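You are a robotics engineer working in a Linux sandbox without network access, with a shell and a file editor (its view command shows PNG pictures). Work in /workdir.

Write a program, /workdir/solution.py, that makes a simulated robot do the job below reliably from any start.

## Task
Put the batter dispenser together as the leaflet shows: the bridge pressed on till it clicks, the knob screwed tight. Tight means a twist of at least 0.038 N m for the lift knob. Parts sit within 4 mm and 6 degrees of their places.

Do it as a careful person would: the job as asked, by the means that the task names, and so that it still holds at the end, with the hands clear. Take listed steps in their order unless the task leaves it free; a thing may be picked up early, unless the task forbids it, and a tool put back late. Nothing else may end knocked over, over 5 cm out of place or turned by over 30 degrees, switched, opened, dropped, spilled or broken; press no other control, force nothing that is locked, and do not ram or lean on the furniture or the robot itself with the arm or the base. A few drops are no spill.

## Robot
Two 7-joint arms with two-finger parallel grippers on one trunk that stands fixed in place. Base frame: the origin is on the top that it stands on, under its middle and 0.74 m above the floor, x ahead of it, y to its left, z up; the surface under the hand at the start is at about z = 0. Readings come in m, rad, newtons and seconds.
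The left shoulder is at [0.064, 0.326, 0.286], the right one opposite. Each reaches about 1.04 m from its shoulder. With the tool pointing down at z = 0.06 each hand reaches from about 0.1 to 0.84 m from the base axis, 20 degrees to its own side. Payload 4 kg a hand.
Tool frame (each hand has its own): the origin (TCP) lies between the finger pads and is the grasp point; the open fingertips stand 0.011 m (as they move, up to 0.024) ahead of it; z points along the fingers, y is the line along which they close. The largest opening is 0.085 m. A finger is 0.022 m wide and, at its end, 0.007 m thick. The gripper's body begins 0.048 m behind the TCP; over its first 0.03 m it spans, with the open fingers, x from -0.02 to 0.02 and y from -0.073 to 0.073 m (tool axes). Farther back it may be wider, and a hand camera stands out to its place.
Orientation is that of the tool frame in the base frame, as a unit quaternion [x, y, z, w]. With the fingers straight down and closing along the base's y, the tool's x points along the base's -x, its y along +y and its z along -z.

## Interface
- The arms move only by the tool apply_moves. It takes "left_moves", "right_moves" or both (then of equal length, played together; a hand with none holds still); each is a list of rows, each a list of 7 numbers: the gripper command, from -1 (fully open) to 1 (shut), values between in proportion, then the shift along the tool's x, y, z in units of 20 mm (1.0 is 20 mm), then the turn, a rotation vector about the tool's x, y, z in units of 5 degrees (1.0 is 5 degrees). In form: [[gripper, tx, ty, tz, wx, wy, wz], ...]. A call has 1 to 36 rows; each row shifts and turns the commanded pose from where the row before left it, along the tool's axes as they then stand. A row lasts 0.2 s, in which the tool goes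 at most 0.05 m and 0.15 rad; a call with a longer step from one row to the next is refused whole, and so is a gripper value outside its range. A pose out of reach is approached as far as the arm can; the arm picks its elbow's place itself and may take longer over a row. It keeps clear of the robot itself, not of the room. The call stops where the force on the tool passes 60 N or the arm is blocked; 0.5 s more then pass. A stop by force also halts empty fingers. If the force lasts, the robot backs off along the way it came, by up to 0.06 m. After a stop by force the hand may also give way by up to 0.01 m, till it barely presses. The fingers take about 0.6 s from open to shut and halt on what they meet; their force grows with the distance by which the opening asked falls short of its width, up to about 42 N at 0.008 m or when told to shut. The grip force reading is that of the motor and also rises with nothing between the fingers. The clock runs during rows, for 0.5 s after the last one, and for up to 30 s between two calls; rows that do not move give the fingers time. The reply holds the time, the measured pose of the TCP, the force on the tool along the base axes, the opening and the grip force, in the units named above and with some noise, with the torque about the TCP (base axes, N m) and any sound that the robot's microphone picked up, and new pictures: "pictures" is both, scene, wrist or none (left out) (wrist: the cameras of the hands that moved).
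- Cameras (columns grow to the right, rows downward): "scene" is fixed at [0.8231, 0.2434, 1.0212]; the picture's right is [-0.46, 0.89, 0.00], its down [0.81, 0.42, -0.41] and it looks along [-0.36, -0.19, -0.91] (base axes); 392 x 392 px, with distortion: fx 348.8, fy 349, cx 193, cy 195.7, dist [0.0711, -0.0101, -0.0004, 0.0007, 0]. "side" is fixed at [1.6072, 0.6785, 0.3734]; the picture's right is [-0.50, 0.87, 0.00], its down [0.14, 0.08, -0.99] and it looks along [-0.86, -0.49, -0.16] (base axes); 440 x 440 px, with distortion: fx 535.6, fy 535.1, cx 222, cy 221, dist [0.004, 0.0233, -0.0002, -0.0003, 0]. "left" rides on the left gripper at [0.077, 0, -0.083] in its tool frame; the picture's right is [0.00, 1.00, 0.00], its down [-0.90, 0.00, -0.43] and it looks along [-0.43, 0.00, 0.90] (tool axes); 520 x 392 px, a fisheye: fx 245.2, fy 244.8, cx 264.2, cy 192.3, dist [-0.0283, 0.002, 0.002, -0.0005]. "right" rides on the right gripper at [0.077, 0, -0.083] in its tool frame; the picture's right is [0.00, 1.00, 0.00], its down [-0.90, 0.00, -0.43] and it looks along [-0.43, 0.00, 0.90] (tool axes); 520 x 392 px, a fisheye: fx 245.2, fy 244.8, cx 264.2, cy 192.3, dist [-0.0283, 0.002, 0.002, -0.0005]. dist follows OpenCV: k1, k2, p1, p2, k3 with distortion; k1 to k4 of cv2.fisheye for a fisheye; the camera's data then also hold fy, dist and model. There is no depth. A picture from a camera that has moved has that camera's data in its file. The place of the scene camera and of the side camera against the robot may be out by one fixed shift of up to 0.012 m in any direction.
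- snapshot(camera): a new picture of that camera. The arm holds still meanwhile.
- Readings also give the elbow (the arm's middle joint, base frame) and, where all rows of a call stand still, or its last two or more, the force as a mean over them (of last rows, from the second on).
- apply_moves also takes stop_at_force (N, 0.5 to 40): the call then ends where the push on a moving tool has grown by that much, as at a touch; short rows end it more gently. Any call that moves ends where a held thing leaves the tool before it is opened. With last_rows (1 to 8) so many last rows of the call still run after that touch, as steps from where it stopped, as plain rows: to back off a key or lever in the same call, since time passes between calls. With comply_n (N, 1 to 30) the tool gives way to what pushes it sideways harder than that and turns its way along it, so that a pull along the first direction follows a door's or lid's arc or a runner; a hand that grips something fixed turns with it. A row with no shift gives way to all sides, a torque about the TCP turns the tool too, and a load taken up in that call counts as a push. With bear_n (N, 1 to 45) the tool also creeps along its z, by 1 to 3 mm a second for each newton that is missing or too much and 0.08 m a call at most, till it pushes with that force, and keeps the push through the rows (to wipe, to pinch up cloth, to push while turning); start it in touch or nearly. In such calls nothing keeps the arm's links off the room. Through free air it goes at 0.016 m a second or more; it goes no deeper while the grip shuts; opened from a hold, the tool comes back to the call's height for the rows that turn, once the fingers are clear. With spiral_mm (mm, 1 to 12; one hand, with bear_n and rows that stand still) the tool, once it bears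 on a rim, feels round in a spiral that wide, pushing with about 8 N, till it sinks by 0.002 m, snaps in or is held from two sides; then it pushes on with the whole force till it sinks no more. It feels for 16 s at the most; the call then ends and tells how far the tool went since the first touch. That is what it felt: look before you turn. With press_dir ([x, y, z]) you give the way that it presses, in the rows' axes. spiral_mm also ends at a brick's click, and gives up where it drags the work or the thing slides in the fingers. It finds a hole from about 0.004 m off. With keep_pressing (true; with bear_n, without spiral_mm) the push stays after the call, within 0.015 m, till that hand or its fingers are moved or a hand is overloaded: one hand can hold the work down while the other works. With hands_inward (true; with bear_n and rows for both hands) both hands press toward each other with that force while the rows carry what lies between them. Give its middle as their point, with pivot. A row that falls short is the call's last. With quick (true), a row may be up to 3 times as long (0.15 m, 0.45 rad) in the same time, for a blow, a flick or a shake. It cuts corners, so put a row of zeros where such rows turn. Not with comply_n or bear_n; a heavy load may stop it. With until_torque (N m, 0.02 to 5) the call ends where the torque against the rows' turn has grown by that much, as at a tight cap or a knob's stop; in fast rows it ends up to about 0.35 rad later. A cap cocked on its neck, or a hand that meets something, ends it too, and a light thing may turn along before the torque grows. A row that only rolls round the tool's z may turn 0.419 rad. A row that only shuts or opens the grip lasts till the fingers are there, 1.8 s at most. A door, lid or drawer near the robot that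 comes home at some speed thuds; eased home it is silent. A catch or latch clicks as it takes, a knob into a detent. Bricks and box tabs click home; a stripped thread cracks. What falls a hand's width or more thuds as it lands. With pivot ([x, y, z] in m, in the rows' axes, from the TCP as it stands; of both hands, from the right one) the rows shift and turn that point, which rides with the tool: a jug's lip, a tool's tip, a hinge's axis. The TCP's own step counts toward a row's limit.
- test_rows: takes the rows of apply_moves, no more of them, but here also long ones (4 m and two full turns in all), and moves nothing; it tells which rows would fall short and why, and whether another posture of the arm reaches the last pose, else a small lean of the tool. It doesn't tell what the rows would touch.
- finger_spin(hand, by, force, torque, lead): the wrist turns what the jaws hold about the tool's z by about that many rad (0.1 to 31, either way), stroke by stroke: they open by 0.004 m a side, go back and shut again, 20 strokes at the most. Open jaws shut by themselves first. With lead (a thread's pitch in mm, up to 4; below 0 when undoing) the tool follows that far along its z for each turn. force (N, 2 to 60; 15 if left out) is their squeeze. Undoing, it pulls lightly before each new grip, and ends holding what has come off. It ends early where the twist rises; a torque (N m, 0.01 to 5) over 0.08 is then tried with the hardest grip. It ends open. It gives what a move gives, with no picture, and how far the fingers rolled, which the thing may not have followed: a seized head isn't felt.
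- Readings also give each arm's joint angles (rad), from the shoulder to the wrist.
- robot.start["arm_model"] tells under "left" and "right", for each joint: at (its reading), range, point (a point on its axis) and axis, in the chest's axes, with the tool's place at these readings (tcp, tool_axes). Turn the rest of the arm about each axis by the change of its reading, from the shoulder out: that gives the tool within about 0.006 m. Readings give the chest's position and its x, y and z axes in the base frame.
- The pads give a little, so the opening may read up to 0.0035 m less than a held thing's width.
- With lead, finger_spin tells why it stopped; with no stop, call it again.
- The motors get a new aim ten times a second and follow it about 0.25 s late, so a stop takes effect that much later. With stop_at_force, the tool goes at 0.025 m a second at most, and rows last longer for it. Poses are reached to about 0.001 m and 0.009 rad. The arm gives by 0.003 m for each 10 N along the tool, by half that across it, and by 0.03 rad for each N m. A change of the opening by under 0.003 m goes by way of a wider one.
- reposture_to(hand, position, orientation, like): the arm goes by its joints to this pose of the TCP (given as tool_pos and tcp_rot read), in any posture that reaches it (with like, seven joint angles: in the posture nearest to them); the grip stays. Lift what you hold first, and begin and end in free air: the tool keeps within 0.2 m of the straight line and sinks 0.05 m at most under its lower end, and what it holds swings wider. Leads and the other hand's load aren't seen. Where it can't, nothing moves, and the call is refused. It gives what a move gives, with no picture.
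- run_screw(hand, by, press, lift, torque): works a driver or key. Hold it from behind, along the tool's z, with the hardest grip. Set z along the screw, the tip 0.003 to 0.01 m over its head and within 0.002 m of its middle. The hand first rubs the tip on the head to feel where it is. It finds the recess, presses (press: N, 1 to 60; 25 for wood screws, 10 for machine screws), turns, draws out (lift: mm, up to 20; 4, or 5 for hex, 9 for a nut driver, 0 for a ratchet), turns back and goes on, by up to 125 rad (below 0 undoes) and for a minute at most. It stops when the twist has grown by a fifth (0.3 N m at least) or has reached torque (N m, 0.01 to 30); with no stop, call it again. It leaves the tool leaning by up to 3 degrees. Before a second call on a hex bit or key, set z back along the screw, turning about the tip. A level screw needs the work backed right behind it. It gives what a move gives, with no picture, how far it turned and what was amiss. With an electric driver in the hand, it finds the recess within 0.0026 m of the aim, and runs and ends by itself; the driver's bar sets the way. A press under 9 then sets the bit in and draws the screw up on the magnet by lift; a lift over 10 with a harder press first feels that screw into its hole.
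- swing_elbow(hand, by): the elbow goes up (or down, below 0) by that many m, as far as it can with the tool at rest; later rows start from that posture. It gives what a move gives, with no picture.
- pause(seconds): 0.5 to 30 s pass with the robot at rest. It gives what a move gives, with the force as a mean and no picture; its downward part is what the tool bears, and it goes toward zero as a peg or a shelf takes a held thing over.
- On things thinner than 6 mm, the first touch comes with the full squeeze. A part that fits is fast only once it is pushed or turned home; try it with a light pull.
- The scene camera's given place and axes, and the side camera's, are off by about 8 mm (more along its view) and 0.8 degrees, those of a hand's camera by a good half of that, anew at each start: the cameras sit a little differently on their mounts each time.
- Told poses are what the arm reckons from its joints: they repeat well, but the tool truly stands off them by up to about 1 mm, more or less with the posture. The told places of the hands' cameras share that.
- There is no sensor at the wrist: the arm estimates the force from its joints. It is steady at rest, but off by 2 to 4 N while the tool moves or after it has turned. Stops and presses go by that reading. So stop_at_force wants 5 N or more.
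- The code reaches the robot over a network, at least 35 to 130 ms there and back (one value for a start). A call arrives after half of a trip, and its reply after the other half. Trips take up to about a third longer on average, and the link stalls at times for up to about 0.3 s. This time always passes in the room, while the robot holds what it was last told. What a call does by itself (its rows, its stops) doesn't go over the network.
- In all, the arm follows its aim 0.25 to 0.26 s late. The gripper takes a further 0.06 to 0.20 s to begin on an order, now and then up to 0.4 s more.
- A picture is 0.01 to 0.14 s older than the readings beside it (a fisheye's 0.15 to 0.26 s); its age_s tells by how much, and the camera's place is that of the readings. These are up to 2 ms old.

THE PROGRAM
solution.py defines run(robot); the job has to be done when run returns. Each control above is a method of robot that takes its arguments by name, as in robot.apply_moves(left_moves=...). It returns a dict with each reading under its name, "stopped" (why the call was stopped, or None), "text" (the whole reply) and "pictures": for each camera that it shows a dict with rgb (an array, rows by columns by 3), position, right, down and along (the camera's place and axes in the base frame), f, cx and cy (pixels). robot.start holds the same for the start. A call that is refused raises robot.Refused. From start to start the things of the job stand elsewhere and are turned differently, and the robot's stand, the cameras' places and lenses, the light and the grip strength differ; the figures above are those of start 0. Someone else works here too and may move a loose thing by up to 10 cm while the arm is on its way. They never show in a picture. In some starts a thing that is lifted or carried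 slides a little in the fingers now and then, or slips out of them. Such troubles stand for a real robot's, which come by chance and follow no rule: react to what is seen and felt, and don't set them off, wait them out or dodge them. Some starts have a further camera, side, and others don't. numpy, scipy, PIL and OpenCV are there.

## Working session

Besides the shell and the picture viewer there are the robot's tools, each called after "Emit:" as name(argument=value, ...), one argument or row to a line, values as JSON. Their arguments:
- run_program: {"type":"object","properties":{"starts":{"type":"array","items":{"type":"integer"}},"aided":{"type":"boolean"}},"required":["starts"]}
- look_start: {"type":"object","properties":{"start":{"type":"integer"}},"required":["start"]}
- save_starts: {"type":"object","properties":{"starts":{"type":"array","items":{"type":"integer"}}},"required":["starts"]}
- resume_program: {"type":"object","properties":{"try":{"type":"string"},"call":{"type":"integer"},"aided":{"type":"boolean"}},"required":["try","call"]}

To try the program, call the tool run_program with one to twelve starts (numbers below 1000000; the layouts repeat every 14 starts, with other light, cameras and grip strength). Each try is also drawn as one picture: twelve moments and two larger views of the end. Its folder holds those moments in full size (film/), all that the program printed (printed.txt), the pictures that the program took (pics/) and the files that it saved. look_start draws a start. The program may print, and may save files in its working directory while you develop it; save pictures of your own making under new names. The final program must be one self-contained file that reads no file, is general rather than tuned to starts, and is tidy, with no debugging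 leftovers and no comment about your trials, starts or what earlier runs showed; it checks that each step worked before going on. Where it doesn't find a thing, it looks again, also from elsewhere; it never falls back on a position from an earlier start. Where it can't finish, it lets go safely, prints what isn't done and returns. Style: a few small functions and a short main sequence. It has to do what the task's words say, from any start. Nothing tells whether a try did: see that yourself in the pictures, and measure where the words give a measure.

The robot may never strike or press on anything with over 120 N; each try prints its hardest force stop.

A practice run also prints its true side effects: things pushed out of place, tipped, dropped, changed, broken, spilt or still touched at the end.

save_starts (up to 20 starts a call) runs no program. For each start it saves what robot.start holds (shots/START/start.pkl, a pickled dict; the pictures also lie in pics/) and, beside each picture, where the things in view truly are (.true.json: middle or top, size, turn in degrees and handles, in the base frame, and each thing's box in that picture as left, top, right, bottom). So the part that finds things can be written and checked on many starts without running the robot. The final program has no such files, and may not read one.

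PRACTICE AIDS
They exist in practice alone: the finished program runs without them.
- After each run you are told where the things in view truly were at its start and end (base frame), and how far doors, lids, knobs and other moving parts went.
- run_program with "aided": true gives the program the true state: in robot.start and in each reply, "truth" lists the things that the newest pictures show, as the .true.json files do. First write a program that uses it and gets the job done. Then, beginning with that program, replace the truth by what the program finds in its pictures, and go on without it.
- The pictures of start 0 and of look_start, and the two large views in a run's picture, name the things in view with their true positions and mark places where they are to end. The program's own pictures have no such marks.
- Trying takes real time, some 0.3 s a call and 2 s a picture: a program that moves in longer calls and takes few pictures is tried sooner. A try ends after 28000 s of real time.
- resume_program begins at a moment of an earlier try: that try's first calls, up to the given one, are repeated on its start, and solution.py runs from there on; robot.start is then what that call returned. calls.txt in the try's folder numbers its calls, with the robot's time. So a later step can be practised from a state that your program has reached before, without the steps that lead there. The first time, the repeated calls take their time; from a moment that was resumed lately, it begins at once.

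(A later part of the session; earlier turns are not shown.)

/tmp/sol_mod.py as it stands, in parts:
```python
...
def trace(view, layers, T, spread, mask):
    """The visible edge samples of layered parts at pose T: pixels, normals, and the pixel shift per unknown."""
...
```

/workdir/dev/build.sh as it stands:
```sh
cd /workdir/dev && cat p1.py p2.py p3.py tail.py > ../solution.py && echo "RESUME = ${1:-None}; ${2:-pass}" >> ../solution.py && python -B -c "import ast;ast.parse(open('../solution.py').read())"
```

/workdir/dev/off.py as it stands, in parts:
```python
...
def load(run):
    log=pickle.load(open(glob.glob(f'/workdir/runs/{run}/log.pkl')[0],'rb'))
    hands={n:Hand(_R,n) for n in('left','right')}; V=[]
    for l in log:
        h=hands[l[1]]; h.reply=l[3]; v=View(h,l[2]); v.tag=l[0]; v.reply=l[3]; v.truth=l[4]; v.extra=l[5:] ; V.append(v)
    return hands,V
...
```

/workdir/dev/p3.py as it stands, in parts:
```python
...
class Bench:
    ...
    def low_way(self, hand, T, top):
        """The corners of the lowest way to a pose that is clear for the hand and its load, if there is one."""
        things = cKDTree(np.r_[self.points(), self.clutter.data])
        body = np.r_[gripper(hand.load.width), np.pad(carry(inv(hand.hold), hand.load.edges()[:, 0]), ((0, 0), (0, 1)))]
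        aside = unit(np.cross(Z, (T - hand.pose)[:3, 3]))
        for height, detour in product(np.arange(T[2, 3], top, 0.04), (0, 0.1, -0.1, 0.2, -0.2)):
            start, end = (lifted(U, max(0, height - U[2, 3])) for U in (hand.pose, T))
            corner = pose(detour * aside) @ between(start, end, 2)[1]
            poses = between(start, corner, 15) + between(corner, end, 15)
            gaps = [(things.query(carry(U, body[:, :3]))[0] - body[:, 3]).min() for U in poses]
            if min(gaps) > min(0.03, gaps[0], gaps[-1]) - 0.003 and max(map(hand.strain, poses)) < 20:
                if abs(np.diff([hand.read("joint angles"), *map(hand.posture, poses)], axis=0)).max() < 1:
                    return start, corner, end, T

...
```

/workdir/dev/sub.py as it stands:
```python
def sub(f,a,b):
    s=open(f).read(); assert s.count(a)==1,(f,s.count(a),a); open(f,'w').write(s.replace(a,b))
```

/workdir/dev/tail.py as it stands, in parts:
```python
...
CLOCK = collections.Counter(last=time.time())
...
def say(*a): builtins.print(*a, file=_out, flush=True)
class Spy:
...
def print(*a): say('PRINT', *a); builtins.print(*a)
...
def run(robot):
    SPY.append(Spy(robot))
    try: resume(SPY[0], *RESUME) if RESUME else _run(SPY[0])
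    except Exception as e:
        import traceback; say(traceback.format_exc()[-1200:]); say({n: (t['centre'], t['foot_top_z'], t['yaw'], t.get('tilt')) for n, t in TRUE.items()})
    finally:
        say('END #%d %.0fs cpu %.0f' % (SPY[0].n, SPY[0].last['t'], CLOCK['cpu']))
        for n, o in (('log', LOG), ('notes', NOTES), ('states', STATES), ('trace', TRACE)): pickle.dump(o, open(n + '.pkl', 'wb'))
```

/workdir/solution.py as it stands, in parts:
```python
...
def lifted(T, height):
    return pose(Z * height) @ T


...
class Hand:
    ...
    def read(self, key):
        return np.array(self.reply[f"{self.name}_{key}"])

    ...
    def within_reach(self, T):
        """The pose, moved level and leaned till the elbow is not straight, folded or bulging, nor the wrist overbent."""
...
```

```bash
cd /workdir/dev; python - <<'E'
from sub import sub
sub('p3.py','start, end = (lifted(U, max(0, height - U[2, 3])) for U in (hand.pose, T))','start, end = (hand.within_reach(lifted(U, max(0, height - U[2, 3]))) for U in (hand.pose, T))')
sub('p3.py','max(map(hand.strain, poses)) < 20','max(map(hand.strain, poses)) < 30')
sub('tail.py','''    SPY.append(Spy(robot))
''','''    SPY.append(Spy(robot)); t00 = time.time()
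    if 'ANY' in DROPS:
        r = np.random.default_rng(int(robot.start['pictures']['scene']['rgb'].sum())); n = DROPS.pop('ANY')
        for name in r.choice(n[1:], n[0], replace=False): DROPS[str(name)] = [int(r.integers(2, 9))]
        say('drops', DROPS)
''')
sub('tail.py','''cpu %.0f' % (SPY[0].n, SPY[0].last['t'], CLOCK['cpu']))''','''cpu %.0f real %.0f' % (SPY[0].n, SPY[0].last['t'], CLOCK['cpu'], time.time() - t00), {k: round(v) for k, v in CLOCK.items() if k != 'last'})''')
E
cat > chk.py <<'E'
import ast,builtins,sys
src=open('/workdir/solution.py').read(); t=ast.parse(src)
defined=set(dir(builtins)); mine=set()
for n in ast.walk(t):
    if isinstance(n,(ast.FunctionDef,ast.ClassDef)): mine.add(n.name)
    if isinstance(n,ast.arg): defined.add(n.arg)
    if isinstance(n,ast.Name) and isinstance(n.ctx,ast.Store): mine.add(n.id)
    if isinstance(n,ast.alias): mine.add((n.asname or n.name).split('.')[0])
    if isinstance(n,ast.ExceptHandler) and n.name: defined.add(n.name)
used={n.id for n in ast.walk(t) if isinstance(n,ast.Name) and isinstance(n.ctx,ast.Load)}; attrs={n.attr for n in ast.walk(t) if isinstance(n,ast.Attribute)}
print('undefined',used-defined-mine,'unused',mine-used-attrs)
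stored={n.attr for n in ast.walk(t) if isinstance(n,ast.Attribute) and isinstance(n.ctx,ast.Store)}|mine
print('attrs?',{n.attr for n in ast.walk(t) if isinstance(n,ast.Attribute) and isinstance(n.value,ast.Name) and n.value.id in('self','hand','bench','helper','part','thing','view')}-stored)
E
sed -i "s/-e 'out of reach, appr'/-e 'out of reach, appr' -e '^low way' -e '^last' -e 'finger_spin'/" dq
sh build.sh; python chk.py
```

```text
undefined set() unused {'__init__', '_', '__getattr__'}
attrs? set()
```

Emit:
run_program(
  starts=[33,34,40,31],
  aided=true,
)

```text
start 33: the program ran to its end; ended at 1067 s after 410 calls; force stops 0; side effects: none; picture: runs/029_start33/film.png
truly, at the start (base frame, m): dispenser stand middle [0.225, 0.053, 0.089], turned -124.0 degrees; drip cup middle [0.172, -0.103, 0.015], turned 148.0 degrees; hoop bracket middle [0.271, 0.291, 0.017], turned -75.0 degrees; batter hopper middle [0.379, 0.492, 0.069], turned -63.0 degrees; valve rod middle [0.338, -0.162, 0.096], turned -90.0 degrees; valve spring middle [0.338, -0.204, 0.045], turned -90.0 degrees; guide bridge middle [0.476, -0.263, 0.014], turned -8.0 degrees; lift knob middle [0.337, -0.246, 0.04], turned -90.0 degrees; parts block middle [0.338, -0.204, 0.023], turned -90.0 degrees; leaflet middle [0.521, 0.053, 0.133], turned -90.0 degrees; draining pot middle [0.379, 0.492, 0.052], turned -63.0 degrees
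truly, at the end (base frame, m): dispenser stand middle [0.225, 0.053, 0.089], turned -124.0 degrees; drip cup middle [0.214, 0.061, 0.027], turned 54.0 degrees; hoop bracket middle [0.228, 0.051, 0.156], turned -124.0 degrees; batter hopper middle [0.214, 0.061, 0.113], turned -156.0 degrees; valve rod middle [0.214, 0.061, 0.145], turned -104.0 degrees; valve spring middle [0.213, 0.062, 0.153], turned -118.0 degrees; guide bridge middle [0.214, 0.061, 0.177], turned 56.0 degrees; lift knob middle [0.213, 0.061, 0.239], turned -100.0 degrees

start 34: the program ran to its end; ended at 1125 s after 447 calls; force stops 0; side effects: none; picture: runs/029_start34/film.png
truly, at the start (base frame, m): dispenser stand middle [0.231, 0.011, 0.089], turned 78.0 degrees; drip cup middle [0.391, -0.237, 0.015], turned 91.0 degrees; hoop bracket middle [0.285, 0.221, 0.017], turned 54.0 degrees; batter hopper middle [0.264, 0.411, 0.069], turned -104.0 degrees; valve rod middle [0.289, -0.224, 0.096], turned -103.0 degrees; valve spring middle [0.28, -0.265, 0.045], turned -103.0 degrees; guide bridge middle [0.255, -0.127, 0.014], turned -150.0 degrees; lift knob middle [0.27, -0.306, 0.04], turned -103.0 degrees; leaflet middle [0.501, 0.025, 0.133], turned -90.0 degrees; parts block middle [0.28, -0.265, 0.023], turned -103.0 degrees; draining pot middle [0.264, 0.411, 0.052], turned -104.0 degrees
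truly, at the end (base frame, m): dispenser stand middle [0.231, 0.011, 0.089], turned 78.0 degrees; drip cup middle [0.246, 0.007, 0.027], turned 94.0 degrees; hoop bracket middle [0.229, 0.012, 0.156], turned 78.0 degrees; batter hopper middle [0.245, 0.008, 0.113], turned 175.0 degrees; valve rod middle [0.246, 0.007, 0.145], turned -102.0 degrees; valve spring middle [0.247, 0.007, 0.153], turned -65.0 degrees; guide bridge middle [0.246, 0.007, 0.177], turned -102.0 degrees; lift knob middle [0.247, 0.007, 0.239], turned -80.0 degrees
Trying again: the bridge slipped out.

start 40: the program ran to its end; ended at 971 s after 395 calls; force stops 0; side effects: none; picture: runs/029_start40/film.png
truly, at the start (base frame, m): dispenser stand middle [0.22, 0.225, 0.089], turned -93.0 degrees; drip cup middle [0.495, -0.122, 0.015], turned -38.0 degrees; hoop bracket middle [0.69, 0.136, 0.017], turned -147.0 degrees; batter hopper middle [0.733, -0.126, 0.06], turned 7.0 degrees; valve rod middle [0.314, -0.055, 0.096], turned 152.0 degrees; valve spring middle [0.277, -0.035, 0.045], turned 152.0 degrees; guide bridge middle [0.445, 0.051, 0.014], turned -155.0 degrees; lift knob middle [0.24, -0.016, 0.04], turned 152.0 degrees; parts block middle [0.277, -0.035, 0.023], turned 152.0 degrees; leaflet middle [0.51, -0.305, 0.133], turned -179.0 degrees
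truly, at the end (base frame, m): dispenser stand middle [0.22, 0.225, 0.089], turned -93.0 degrees; drip cup middle [0.205, 0.226, 0.027], turned 171.0 degrees; hoop bracket middle [0.222, 0.226, 0.156], turned -93.0 degrees; batter hopper middle [0.207, 0.226, 0.113], turned 65.0 degrees; valve rod middle [0.206, 0.226, 0.145], turned 167.0 degrees; guide bridge middle [0.207, 0.226, 0.177], turned -97.0 degrees; lift knob middle [0.205, 0.226, 0.242], turned -65.0 degrees
Not done: the knob did not get tight. Not mounted: nothing.

start 31: the program ran to its end; ended at 1073 s after 424 calls; force stops 0; side effects: none; picture: runs/029_start31/film.png
truly, at the start (base frame, m): dispenser stand middle [0.548, -0.087, 0.089], turned -80.0 degrees; drip cup middle [0.1, 0.101, 0.015], turned -130.0 degrees; hoop bracket middle [0.498, 0.203, 0.017], turned -161.0 degrees; batter hopper middle [0.836, 0.065, 0.069], turned -163.0 degrees; valve rod middle [0.324, -0.094, 0.096], turned -166.0 degrees; valve spring middle [0.283, -0.105, 0.045], turned -166.0 degrees; guide bridge middle [0.375, 0.014, 0.014], turned -114.0 degrees; lift knob middle [0.242, -0.115, 0.04], turned -166.0 degrees; leaflet middle [0.433, -0.321, 0.133], turned 179.0 degrees; parts block middle [0.283, -0.105, 0.023], turned -166.0 degrees; draining pot middle [0.836, 0.065, 0.052], turned -163.0 degrees
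truly, at the end (base frame, m): dispenser stand middle [0.548, -0.087, 0.089], turned -80.0 degrees; drip cup middle [0.533, -0.09, 0.027], turned 105.0 degrees; hoop bracket middle [0.55, -0.087, 0.156], turned -80.0 degrees; batter hopper middle [0.535, -0.09, 0.113], turned 178.0 degrees; valve rod middle [0.534, -0.09, 0.145], turned 168.0 degrees; valve spring middle [0.533, -0.09, 0.153], turned 175.0 degrees; guide bridge middle [0.533, -0.091, 0.177], turned 99.0 degrees; lift knob middle [0.532, -0.091, 0.239], turned 170.0 degrees
Trying again: the fingers missed the bridge.
```

```bash
cd /workdir/dev; for s in 33 34 40 31; do tail -1 ../runs/029_start$s/dev.txt | cut -c1-420; done; ./dq 029_start40 210 | sed -n '/== knob/,$p' | cut -c1-210
```

```text
END #410 1067s cpu 59 real 1119 {'cpu': 59, 'apply_moves ': 142, 'apply_moves  n': 129, 'reposture_to ': 142, 'reposture_to  n': 60, 'pause ': 47, 'pause  n': 64, 'snapshot ': 63, 'snapshot  n': 64, 'apply_moves stop_at_force': 291, 'apply_moves stop_at_force n': 87, 'apply_moves bear_n': 40, 'apply_moves bear_n n': 2, 'finger_spin ': 335, 'finger_spin  n': 4}
END #447 1125s cpu 56 real 1255 {'cpu': 56, 'reposture_to ': 161, 'reposture_to  n': 61, 'pause ': 53, 'pause  n': 70, 'snapshot ': 66, 'snapshot  n': 70, 'apply_moves ': 172, 'apply_moves  n': 145, 'apply_moves stop_at_force': 324, 'apply_moves stop_at_force n': 94, 'apply_moves bear_n': 53, 'apply_moves bear_n n': 3, 'finger_spin ': 371, 'finger_spin  n': 4}
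END #395 971s cpu 52 real 946 {'cpu': 52, 'reposture_to ': 196, 'reposture_to  n': 67, 'pause ': 48, 'pause  n': 60, 'snapshot ': 57, 'snapshot  n': 60, 'apply_moves ': 146, 'apply_moves  n': 123, 'apply_moves stop_at_force': 277, 'apply_moves stop_at_force n': 78, 'apply_moves bear_n': 34, 'apply_moves bear_n n': 1, 'finger_spin ': 136, 'finger_spin  n': 6}
END #424 1073s cpu 61 real 1239 {'cpu': 61, 'apply_moves ': 163, 'apply_moves  n': 143, 'reposture_to ': 147, 'reposture_to  n': 51, 'pause ': 51, 'pause  n': 68, 'snapshot ': 64, 'snapshot  n': 68, 'apply_moves stop_at_force': 292, 'apply_moves stop_at_force n': 88, 'apply_moves bear_n': 38, 'apply_moves bear_n n': 2, 'finger_spin ': 424, 'finger_spin  n': 4}
== knob from call 312
plan knob right cost 1.1 tilt 0
gripped knob #327 748s r [ 0.2393 -0.0165  0.0601] F [ 0.6 -2.4 -1.5] M -0.090 w 0.0288 28.0 true [0.24, -0.016, 0.04] [0.026, 0.054] 153.0 1
in hand knob #338 v55 0.80 err(-0.9 -0.9 0.8) tilt 0.2/1 d [-0.6  0.2  0. ] [-0.  -0.1  0. ]
on tip knob #341 777s r [0.2048 0.2264 0.2651] F [-0.8 -0.8  1. ] M -0.010 w 0.0288 27.5 true [0.206, 0.227, 0.245] [0.231, 0.259] 163.0 0
   #342 794s apply_moves on tip knob the right tool went since the first touch: [0.002, -0.0016, -0.0009] | heard: pop
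pressed knob #342 794s r [0.2072 0.2244 0.2641] F [-1.1  0.5  5.2] M -0.010 w 0.0288 27.8 true [0.208, 0.225, 0.245] [0.231, 0.259] 164.0 0
seat knob #354 v57 0.82 err(-1.3 -0.3 0.7) tilt 0.3/1
== screw from call 354
plan knob left cost 137.8 tilt 0
gripped rod #367 842s r [0.2104 0.2168 0.207 ] F [ 0.7  0.6 -2.3] M 0.130 w 0.0056 26.0 true [0.208, 0.226, 0.145] [0.057, 0.233] 178.0 0
spun knob #376 928s l [0.2075 0.2273 0.2631] F [-9.  -7.6  8.6] M -0.310 w 0.0437 0.0 true [0.207, 0.226, 0.242] [0.228, 0.257] -65.0 0
spun knob #377 930s l [0.2075 0.2272 0.2632] F [-9.3 -5.9  9. ] M -0.320 w 0.0288 28.3 true [0.207, 0.226, 0.242] [0.228, 0.257] -65.0 0
spun knob #378 932s l [0.2075 0.2272 0.2632] F [-9.4 -5.9  8.9] M -0.300 w 0.0288 27.5 true [0.207, 0.226, 0.242] [0.228, 0.257] -65.0 0
spun knob #379 934s l [0.2075 0.2272 0.2632] F [-10.   -6.    8.7] M -0.300 w 0.0288 28.4 true [0.207, 0.226, 0.242] [0.228, 0.256] -65.0 0
spun knob #380 936s l [0.2075 0.2272 0.2632] F [-9.7 -5.6  8.7] M -0.310 w 0.0288 27.6 true [0.207, 0.226, 0.242] [0.228, 0.257] -65.0 0
spun knob #381 938s l [0.2075 0.2272 0.2632] F [-9.3 -5.3  8.9] M -0.320 w 0.0288 27.7 true [0.207, 0.226, 0.242] [0.228, 0.256] -65.0 0
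PRINT Not done: the knob did not get tight. Not mounted: nothing.
END #395 971s cpu 52 real 946 {'cpu': 52, 'reposture_to ': 196, 'reposture_to  n': 67, 'pause ': 48, 'pause  n': 60, 'snapshot ': 57, 'snapshot  n': 60, 'apply_moves ': 146, 'apply_moves  n': 123, 'apply_moves 
```

```bash
cd /workdir/dev; ./dq 029_start34 200 | sed -n '/== bridge/,/== knob/p'; ./dq 029_start31 200 | sed -n '/== bridge/,/== knob/p'; grep -c '^stuck' ../runs/029*/dev.txt; grep -h REFUSED ../runs/029*/dev.txt | cut -c1-250
```

```text
== bridge from call 269
plan bridge left cost 1.7 tilt 0
gripped bridge #283 610s l [ 0.2532 -0.1265  0.0418] F [-0.9 -0.8  0. ] M 0.150 w 0.0221 38.1 true [0.254, -0.127, 0.014] [0.0, 0.027] -150.0 0
   #286 620s apply_moves low way bridge heard: thud | stopped in row 6 (left hand): the held thing left the tool; the commanded pose is now the measured one
PRINT Trying again: the bridge slipped out.
far bridge #302 v51 0.96 err(-0.4 0.6 -0.0 -0.0d) tilt 0.0/0
near bridge #302 v51 0.97 err(-0.4 0.6 -0.7 0.0d) tilt 0.5/0
plan bridge left cost 2.2 tilt 0
plan bridge left cost 4.8 tilt 0
gripped bridge #314 667s l [ 0.2504 -0.1271  0.0301] F [-2.4 -0.4 -1.3] M -0.200 w 0.0207 39.0 true [0.251, -0.127, 0.014] [0.0, 0.027] -148.0 0
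in hand bridge #325 v55 0.91 err(-0.1 0.0 -0.1 -0.2d) tilt 0.3/0 d [ 0.7 -0.3 -3.7] [ 0.  -0.1  0.1]
down bridge #330 697s l [0.2485 0.0053 0.2311] F [ 1.3 -2.  -1.1] M 0.010 w 0.0207 39.2 true [0.249, 0.006, 0.218] [0.205, 0.232] -102.0 0 off [ 0.1 -0.6 -3.2]
down bridge #332 703s l [0.2473 0.0056 0.1986] F [-0.4  0.3  2. ] M 0.220 w 0.0207 38.9 true [0.247, 0.006, 0.186] [0.172, 0.2] -102.0 1 off [ 0.1 -0.1  8.3]
   #333 712s apply_moves down bridge the left tool went since the first touch: [0.0005, 0.0012, -0.0071] | heard: snap | stopped in row 8 (left hand): it sank and bears again, or is held from two side
pressed bridge #333 712s l [0.2477 0.0066 0.1909] F [-3.   0.7  3.1] M 0.090 w 0.0207 38.7 true [0.248, 0.007, 0.178] [0.163, 0.193] -103.0 1
seat bridge #344 v57 0.86 err(-0.6 0.7 0.4 0.3d) tilt 0.5/1
== knob from call 344
== bridge from call 266
plan bridge right cost 0.5 tilt 0
gripped bridge #280 599s r [0.3745 0.013  0.0415] F [0.9 0.3 0.5] M -0.010 w 0.0 21.5 true [0.385, 0.076, 0.014] [0.0, 0.027] -117.0 0
PRINT Trying again: the fingers missed the bridge.
far bridge #297 v51 0.89 err(0.6 -0.3 -0.0 -0.2d) tilt 0.0/0
near bridge #297 v51 0.91 err(0.4 -0.3 -0.0 -0.2d) tilt 0.9/0
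plan bridge right cost 2.6 tilt 15
plan bridge right cost 4.9 tilt 0
gripped bridge #311 647s r [0.3851 0.0746 0.0302] F [-3.   1.2 -0.2] M 0.060 w 0.0208 27.0 true [0.386, 0.076, 0.014] [0.0, 0.027] -116.0 0
in hand bridge #322 v55 0.90 err(0.8 -0.1 0.1 0.0d) tilt 0.4/0 d [ 0.9 -0.3  0.2] [ 0.  -0.1 -0.2]
down bridge #327 681s r [ 0.5317 -0.0911  0.2358] F [-0.5 -3.2  0.4] M -0.030 w 0.0208 26.8 true [0.532, -0.092, 0.219] [0.205, 0.233] 101.0 0 off [ 0.  -1.  -2.3]
   #329 688s apply_moves down bridge heard: snap
down bridge #329 688s r [ 0.5325 -0.0885  0.194 ] F [-2.6  2.3  5. ] M 0.080 w 0.0208 26.8 true [0.533, -0.089, 0.177] [0.164, 0.191] 101.0 1 off [ 0.5  0.4 -0.1]
seat bridge #340 v57 0.86 err(0.4 -1.0 -0.3 -0.6d) tilt 0.2/1
== knob from call 340
../runs/029_start31/dev.txt:2
../runs/029_start33/dev.txt:3
../runs/029_start34/dev.txt:3
../runs/029_start40/dev.txt:1
```

```bash
cd /workdir/dev; python - <<'E'
import pickle
tr=pickle.load(open('/workdir/runs/029_start40/trace.pkl','rb'))
for n,k,kw,r in tr:
    if n in (342,376,377):
        print(n,k,[l[:330] for l in r['text'].split('\n') if not l.startswith(('left_','right_','chest','t:','left joints','right joints'))]); print('   L',r['left_joint angles'],r['left_elbow'],r['left_force'],'R',r['right_joint angles'],r['right_elbow'],r['right_force'],r['right_tool_pos'])
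for run in ('028_start28','029_start31','029_start33','029_start34','029_start40'):
    tr=pickle.load(open(f'/workdir/runs/{run}/trace.pkl','rb'))
    for n,k,kw,r in tr:
        if 'spiral_mm' in kw and kw['bear_n']==9: print(run,n,[l[:200] for l in r['text'].split('\n') if not l.startswith(('left_','right_','chest','t:','left joints','right joints','stops so','hardest'))])
E
for s in 33 34 31; do ./dq 029_start$s 200 | sed -n '/== screw/,$p' | cut -c1-150 | grep -v END; done
```

```text
342 apply_moves ['the right tool went since the first touch: [0.002, -0.0016, -0.0009]', 'heard: pop']
   L [0.353, -0.072, 0.03, 0.485, 0.302, 1.552, -0.127] [0.0342, 0.345, 0.7061] [0.8, -1.4, -0.3] R [1.253, 0.665, -0.112, 1.051, 0.065, 1.415, -0.321] [0.1461, -0.086, 0.6171] [-1.1, 0.5, 5.2] [0.2072, 0.2244, 0.2641]
376 finger_spin ['fingers rolled: 16.581', 'strokes: 6']
   L [2.552, -0.916, 0.733, 2.251, 0.574, 1.656, 3.053] [0.3389, 0.508, 0.546] [-9.0, -7.6, 8.6] R [0.63, 1.004, -0.152, 1.946, 1.412, -1.41, -0.173] [0.3499, -0.1249, 0.512] [1.1, 0.7, -1.2] [0.2101, 0.2165, 0.207]
377 finger_spin ['fingers rolled: 0.0', 'strokes: 0', 'stopped: the wrist has no room to roll']
   L [2.552, -0.916, 0.733, 2.251, 0.574, 1.656, 3.053] [0.3389, 0.508, 0.546] [-9.3, -5.9, 9.0] R [0.63, 1.004, -0.152, 1.946, 1.412, -1.41, -0.173] [0.3499, -0.1249, 0.512] [0.9, 0.7, -1.2] [0.2101, 0.2166, 0.207]
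028_start28 458 ['the left tool went since the first touch: [-0.0008, -0.001, -0.0008]']
029_start31 370 ['the right tool went since the first touch: [0.0008, -0.0012, -0.0006]', 'heard: pop']
029_start33 353 ['the left tool went since the first touch: [0.0012, 0.0009, -0.0006]', 'heard: pop']
029_start34 373 ['the left tool went since the first touch: [0.0008, 0.0002, -0.0003]', 'heard: pop']
029_start40 342 ['the right tool went since the first touch: [0.002, -0.0016, -0.0009]', 'heard: pop']
== screw from call 363
plan knob right cost 23.4 tilt 0
gripped rod #375 814s l [0.2218 0.0734 0.207 ] F [ 0.6 -2.9  0.9] M -0.540 w 0.006 20.9 true [0.215, 0.061, 0.145] [0.057, 0.233] -91.0 0
spun knob #384 892s r [0.2143 0.0605 0.2647] F [ 0.1  0.6 -2.4] M -0.050 w 0.0448 0.1 true [0.214, 0.061, 0.243] [0.229, 0.257] 105.0 0
spun knob #385 964s r [0.2139 0.061  0.2626] F [ 0.3 -0.6 -2.3] M -0.050 w 0.0444 0.2 true [0.214, 0.061, 0.24] [0.226, 0.254] -67.0 0
spun knob #386 1012s r [0.2141 0.0602 0.2626] F [ 0.5  0.3 -1.1] M -0.080 w 0.0444 0.0 true [0.214, 0.061, 0.239] [0.225, 0.253] -89.0 0
spun knob #388 1026s r [0.2139 0.0603 0.2629] F [ 0.1  0.4 -0.4] M -0.080 w 0.0444 0.0 true [0.214, 0.061, 0.239] [0.225, 0.253] -100.0 0
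== square_up from call 400
skew -1.4358580049441296 {'name': 'guide bridge', 'centre': [0.214, 0.061, 0.177], 'size': [0.111, 0.021, 0.027], 'yaw': 56.0, 'tilt': 1, 'foot_top_z'
== screw from call 383
plan knob left cost 23.2 tilt 0
gripped rod #397 846s r [ 0.252  -0.0027  0.2071] F [ 1.7 -2.4 -1. ] M 0.060 w 0.0054 37.2 true [0.247, 0.007, 0.145] [0.057, 0.233] -106.0 1
spun knob #404 921s l [0.2469 0.007  0.2647] F [-0.8  2.4 -1.2] M 0.600 w 0.0428 0.0 true [0.247, 0.006, 0.243] [0.228, 0.257] 120.0 0
spun knob #405 980s l [0.2484 0.0063 0.2634] F [-1.5  2.7 -2.4] M 0.710 w 0.0428 0.1 true [0.248, 0.006, 0.24] [0.226, 0.255] 60.0 1
spun knob #406 1032s l [0.2477 0.006  0.2625] F [-0.7  2.  -0.6] M 0.330 w 0.0435 0.1 true [0.248, 0.006, 0.239] [0.225, 0.253] -70.0 1
spun knob #408 1046s l [0.2478 0.0064 0.2627] F [-0.3  2.1 -0.2] M 0.500 w 0.0435 0.0 true [0.248, 0.007, 0.239] [0.224, 0.253] -85.0 1
== square_up from call 420
skew -8.413550034024038 {'name': 'guide bridge', 'centre': [0.247, 0.007, 0.177], 'size': [0.111, 0.021, 0.027], 'yaw': -110.0, 'tilt': 1, 'foot_top_z
   #435 1103s apply_moves refine bridge heard: snap
skew -0.6160860612433681 {'name': 'guide bridge', 'centre': [0.246, 0.007, 0.177], 'size': [0.111, 0.021, 0.027], 'yaw': -102.0, 'tilt': 1, 'foot_top_
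== screw from call 380
plan knob right cost 20.6 tilt 0
gripped rod #392 827s l [ 0.5208 -0.0909  0.2064] F [-0.5  1.5 -0.2] M -0.400 w 0.0056 25.1 true [0.534, -0.09, 0.145] [0.057, 0.233] 176.0 1
spun knob #401 904s r [ 0.5329 -0.0901  0.264 ] F [-0.4 -3.6  2.9] M -0.140 w 0.0444 0.1 true [0.532, -0.091, 0.243] [0.228, 0.257] 13.0 0
spun knob #402 976s r [ 0.5311 -0.0908  0.2633] F [-2.2 -4.6  2. ] M -0.100 w 0.0444 0.0 true [0.532, -0.091, 0.24] [0.226, 0.254] -167.0 1
spun knob #403 1025s r [ 0.5301 -0.0907  0.263 ] F [-0.5 -0.6 -0.3] M 0.110 w 0.0444 0.0 true [0.532, -0.091, 0.239] [0.225, 0.253] 180.0 1
spun knob #405 1039s r [ 0.5301 -0.0908  0.2634] F [1.8 1.  2.5] M 0.020 w 0.0444 0.1 true [0.532, -0.091, 0.239] [0.224, 0.253] 170.0 1
== square_up from call 415
skew -0.9849556604827279 {'name': 'guide bridge', 'centre': [0.533, -0.091, 0.177], 'size': [0.111, 0.021, 0.027], 'yaw': 99.0, 'tilt': 1, 'foot_top_z
```

View /workdir/runs/029_start40/film.png

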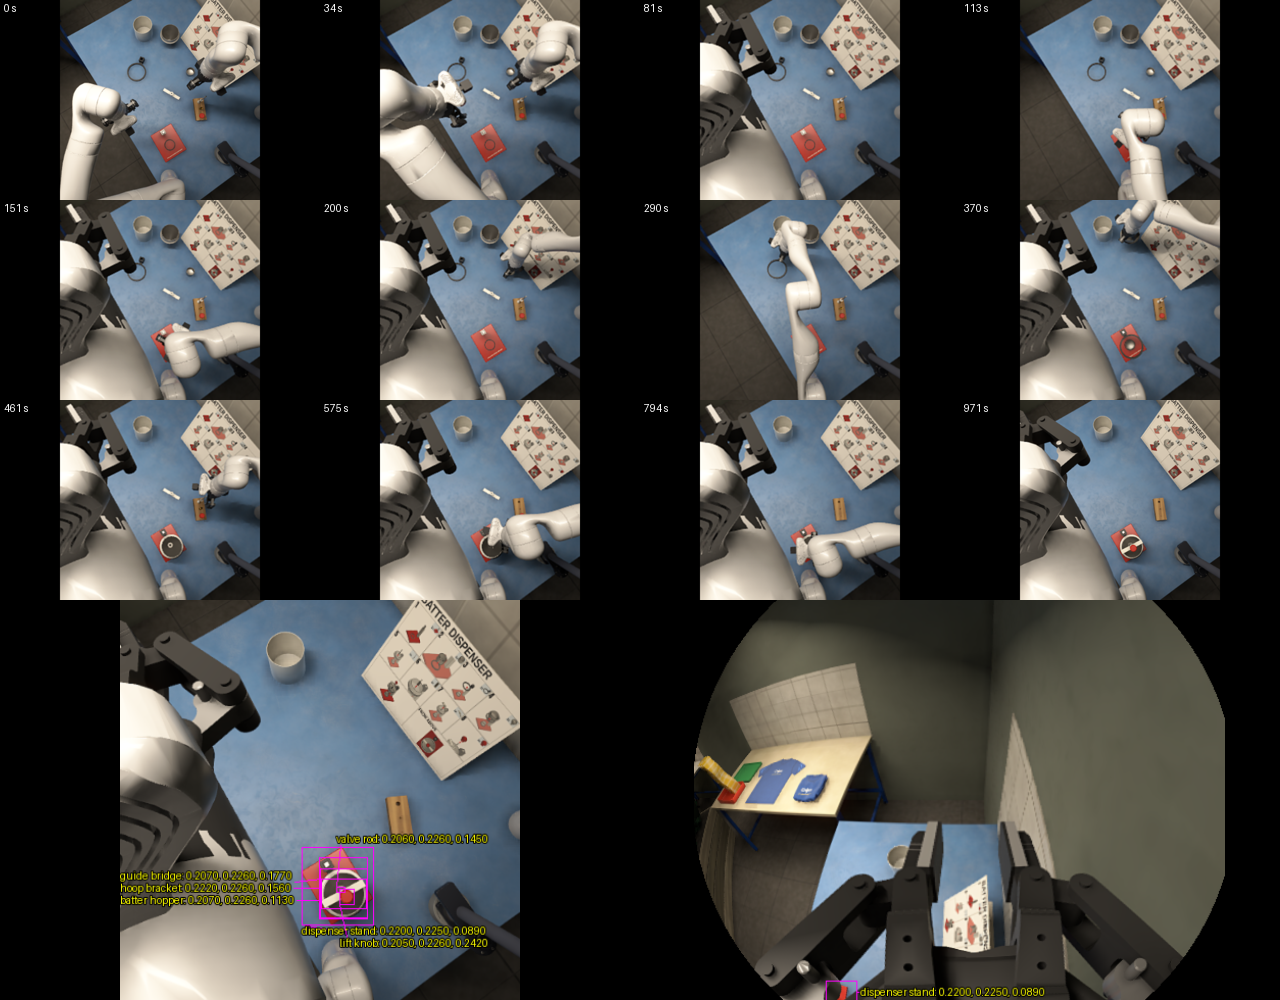

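```bash
cd /workdir/runs; grep -H -A2 'heard: pop\|pop' 01[5-9]*/dev.txt 02[0-7]*/dev.txt 2>/dev/null | cut -c1-260 | head -24; python - <<'E'
import pickle
for run in ('028_start28','029_start31','029_start33','029_start34','029_start40'):
    tr=pickle.load(open(f'/workdir/runs/{run}/trace.pkl','rb')); print(run); on=False; last=None
    for n,k,kw,r in tr:
        heard=[l for l in r.get('text','').split('\n') if 'heard' in l]
        if 'spiral_mm' in kw and kw['bear_n']==9: on=True
        b=[t for t in r.get('truth') or [] if 'bridge' in t['name']]; h=[t for t in r.get('truth') or [] if 'hopper' in t['name']]
        s=(b[0]['foot_top_z'],b[0]['yaw'],(b[0]['yaw']-h[0]['yaw'])%360 if h else None) if b else None
        if on and (heard or (s and last and (s[0]!=last[0] or abs((s[2] or 0)-(last[2] or 0))>1))) or (k=='finger_spin' and n<999): print('  ',n,k,heard,s,*( (r[kw['hand']+'_joint angles'],r[kw['hand']+'_elbow']) if k=='finger_spin' else ()))
        last=s or last
E
```

```text
018_start15/dev.txt:   #373 853s reposture_to pulled knob heard: pop
018_start15/dev.txt-in hand knob #380 v64 0.37 err(-2.1 0.9 1.4) tilt 2.9/27 d [ 1.2 -0.4  1.9] [ 0.  -2.3 -0. ]
018_start15/dev.txt-locate stand #380 v64 0.46 err(1.1 1.8 0.0 0.5d) tilt 0.0/0
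--
023_start15/dev.txt:   #21 1067s apply_moves pulled knob heard: pop
023_start15/dev.txt-bear 30 knob-rod 190.0 rod 136.0 z [0.223, 0.253] [0.055, 0.232] M -0.06 -0.02 F [ 5.2  0.6 26.3] [0.8 2.4 0.6] tcp z 0.2522 q7 3.067
023_start15/dev.txt-   #22 1068s apply_moves pulled knob left hand out of reach, approached as far as the arm can: row 1 (row 1: joint 6, 7 at its end (1 is at the shoulder); short by 0.0 m and 0.017 rad)
028_start28
   458 apply_moves [] ([0.163, 0.191], -95.0, 158.0)
   459 apply_moves [] ([0.164, 0.191], -95.0, 159.0)
   484 finger_spin [] ([0.164, 0.191], -96.0, 158.0) [0.956, 0.67, 0.346, 1.058, -0.213, 1.442, -2.756] [0.216, -0.118, 0.614]
   485 finger_spin [] ([0.164, 0.191], -95.0, 159.0) [1.009, 0.674, 0.428, 1.072, -0.246, 1.435, -2.731] [0.2059, -0.1089, 0.6128]
   486 finger_spin [] ([0.164, 0.191], -96.0, 158.0) [0.55, 0.721, -0.555, 1.049, 0.374, 1.456, 0.169] [0.298, -0.192, 0.604]
   488 finger_spin [] ([0.164, 0.191], -96.0, 158.0) [0.658, 0.684, -0.3, 1.047, 0.201, 1.435, -0.379] [0.2729, -0.1731, 0.6131]
   489 apply_moves [] ([0.163, 0.191], -96.0, 158.0)
   490 finger_spin [] ([0.163, 0.191], -96.0, 158.0) [0.747, 0.665, -0.103, 1.056, 0.072, 1.419, -0.902] [0.2541, -0.1581, 0.617]
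   492 finger_spin [] ([0.163, 0.191], -96.0, 158.0) [0.763, 0.661, -0.072, 1.059, 0.049, 1.417, -1.026] [0.25, -0.1563, 0.618]
   497 apply_moves [] ([0.164, 0.191], -96.0, 159.0)
029_start31
   370 apply_moves ['heard: pop'] ([0.163, 0.191], 100.0, 282.0)
   371 apply_moves [] ([0.164, 0.191], 100.0, 282.0)
   401 finger_spin [] ([0.164, 0.191], 100.0, 282.0) [0.782, 0.581, 0.567, 1.267, -0.311, 1.361, -2.777] [0.231, -0.1699, 0.6359]
   402 finger_spin [] ([0.164, 0.191], 100.0, 282.0) [0.789, 0.567, 0.557, 1.29, -0.291, 1.339, -2.801] [0.2257, -0.1721, 0.6391]
   403 finger_spin [] ([0.164, 0.191], 99.0, 281.0) [0.403, 0.538, -0.119, 1.278, 0.072, 1.3, -0.155] [0.26, -0.2509, 0.6478]
   404 apply_moves [] ([0.163, 0.191], 99.0, 281.0)
   405 finger_spin [] ([0.163, 0.191], 99.0, 281.0) [0.422, 0.536, -0.086, 1.278, 0.052, 1.302, -0.284] [0.2581, -0.2472, 0.6481]
   410 apply_moves [] ([0.164, 0.191], 99.0, 281.0)
029_start33
   353 apply_moves ['heard: pop'] ([0.163, 0.191], 56.0, 212.0)
   354 apply_moves [] ([0.164, 0.191], 56.0, 212.0)
   384 finger_spin [] ([0.164, 0.191], 56.0, 212.0) [1.274, 0.305, 0.115, 1.634, -0.04, 1.208, -2.892] [0.1021, -0.2102, 0.6871]
   385 finger_spin [] ([0.164, 0.191], 56.0, 212.0) [1.229, 0.3, 0.044, 1.646, -0.01, 1.187, -2.765] [0.1069, -0.2141, 0.6881]
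   386 finger_spin [] ([0.164, 0.191], 56.0, 212.0) [0.84, 0.346, -0.494, 1.632, 0.183, 1.204, -0.157] [0.1581, -0.2301, 0.683]
   387 apply_moves [] ([0.163, 0.191], 56.0, 212.0)
   388 finger_spin [] ([0.164, 0.191], 56.0, 212.0) [0.86, 0.34, -0.459, 1.63, 0.166, 1.203, -0.305] [0.155, -0.2289, 0.683]
029_start34
   373 apply_moves ['heard: pop'] ([0.163, 0.191], -111.0, 81.0)
   374 apply_moves [] ([0.164, 0.191], -111.0, 81.0)
   404 finger_spin [] ([0.164, 0.191], -110.0, 80.0) [0.312, 0.358, -0.976, 1.738, 0.305, 1.229, 2.569] [0.1981, 0.294, 0.6821]
   405 finger_spin [] ([0.164, 0.191], -110.0, 80.0) [0.15, 0.819, -1.688, 1.74, 0.808, 1.548, 3.063] [0.361, 0.2968, 0.5779]
   406 finger_spin [] ([0.164, 0.191], -110.0, 80.0) [0.23, 0.407, -1.129, 1.754, 0.398, 1.229, 1.604] [0.2191, 0.3021, 0.6751]
   407 apply_moves [] ([0.163, 0.191], -110.0, 80.0)
   408 finger_spin [] ([0.163, 0.191], -110.0, 80.0) [0.188, 0.438, -1.204, 1.758, 0.436, 1.241, 1.819] [0.232, 0.3069, 0.6689]
   413 apply_moves [] ([0.164, 0.191], -110.0, 80.0)
   435 apply_moves ['heard: snap'] ([0.164, 0.191], -102.0, 83.0)
029_start40
   342 apply_moves ['heard: pop'] ([0.163, 0.191], -96.0, 199.0)
   343 apply_moves [] ([0.164, 0.191], -97.0, 198.0)
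   376 finger_spin [] ([0.164, 0.191], -96.0, 199.0) [2.552, -0.916, 0.733, 2.251, 0.574, 1.656, 3.053] [0.3389, 0.508, 0.546]
   377 finger_spin [] ([0.164, 0.191], -96.0, 199.0) [2.552, -0.916, 0.733, 2.251, 0.574, 1.656, 3.053] [0.3389, 0.508, 0.546]
   378 finger_spin [] ([0.164, 0.191], -96.0, 199.0) [2.552, -0.916, 0.733, 2.251, 0.574, 1.656, 3.053] [0.3389, 0.508, 0.546]
   379 finger_spin [] ([0.164, 0.191], -96.0, 199.0) [2.552, -0.916, 0.733, 2.251, 0.574, 1.656, 3.053] [0.3389, 0.508, 0.546]
   380 finger_spin [] ([0.164, 0.191], -96.0, 199.0) [2.552, -0.916, 0.733, 2.251, 0.574, 1.656, 3.053] [0.3389, 0.508, 0.546]
   381 finger_spin [] ([0.164, 0.191], -96.0, 199.0) [2.552, -0.916, 0.733, 2.251, 0.574, 1.656, 3.053] [0.3389, 0.508, 0.546]
```

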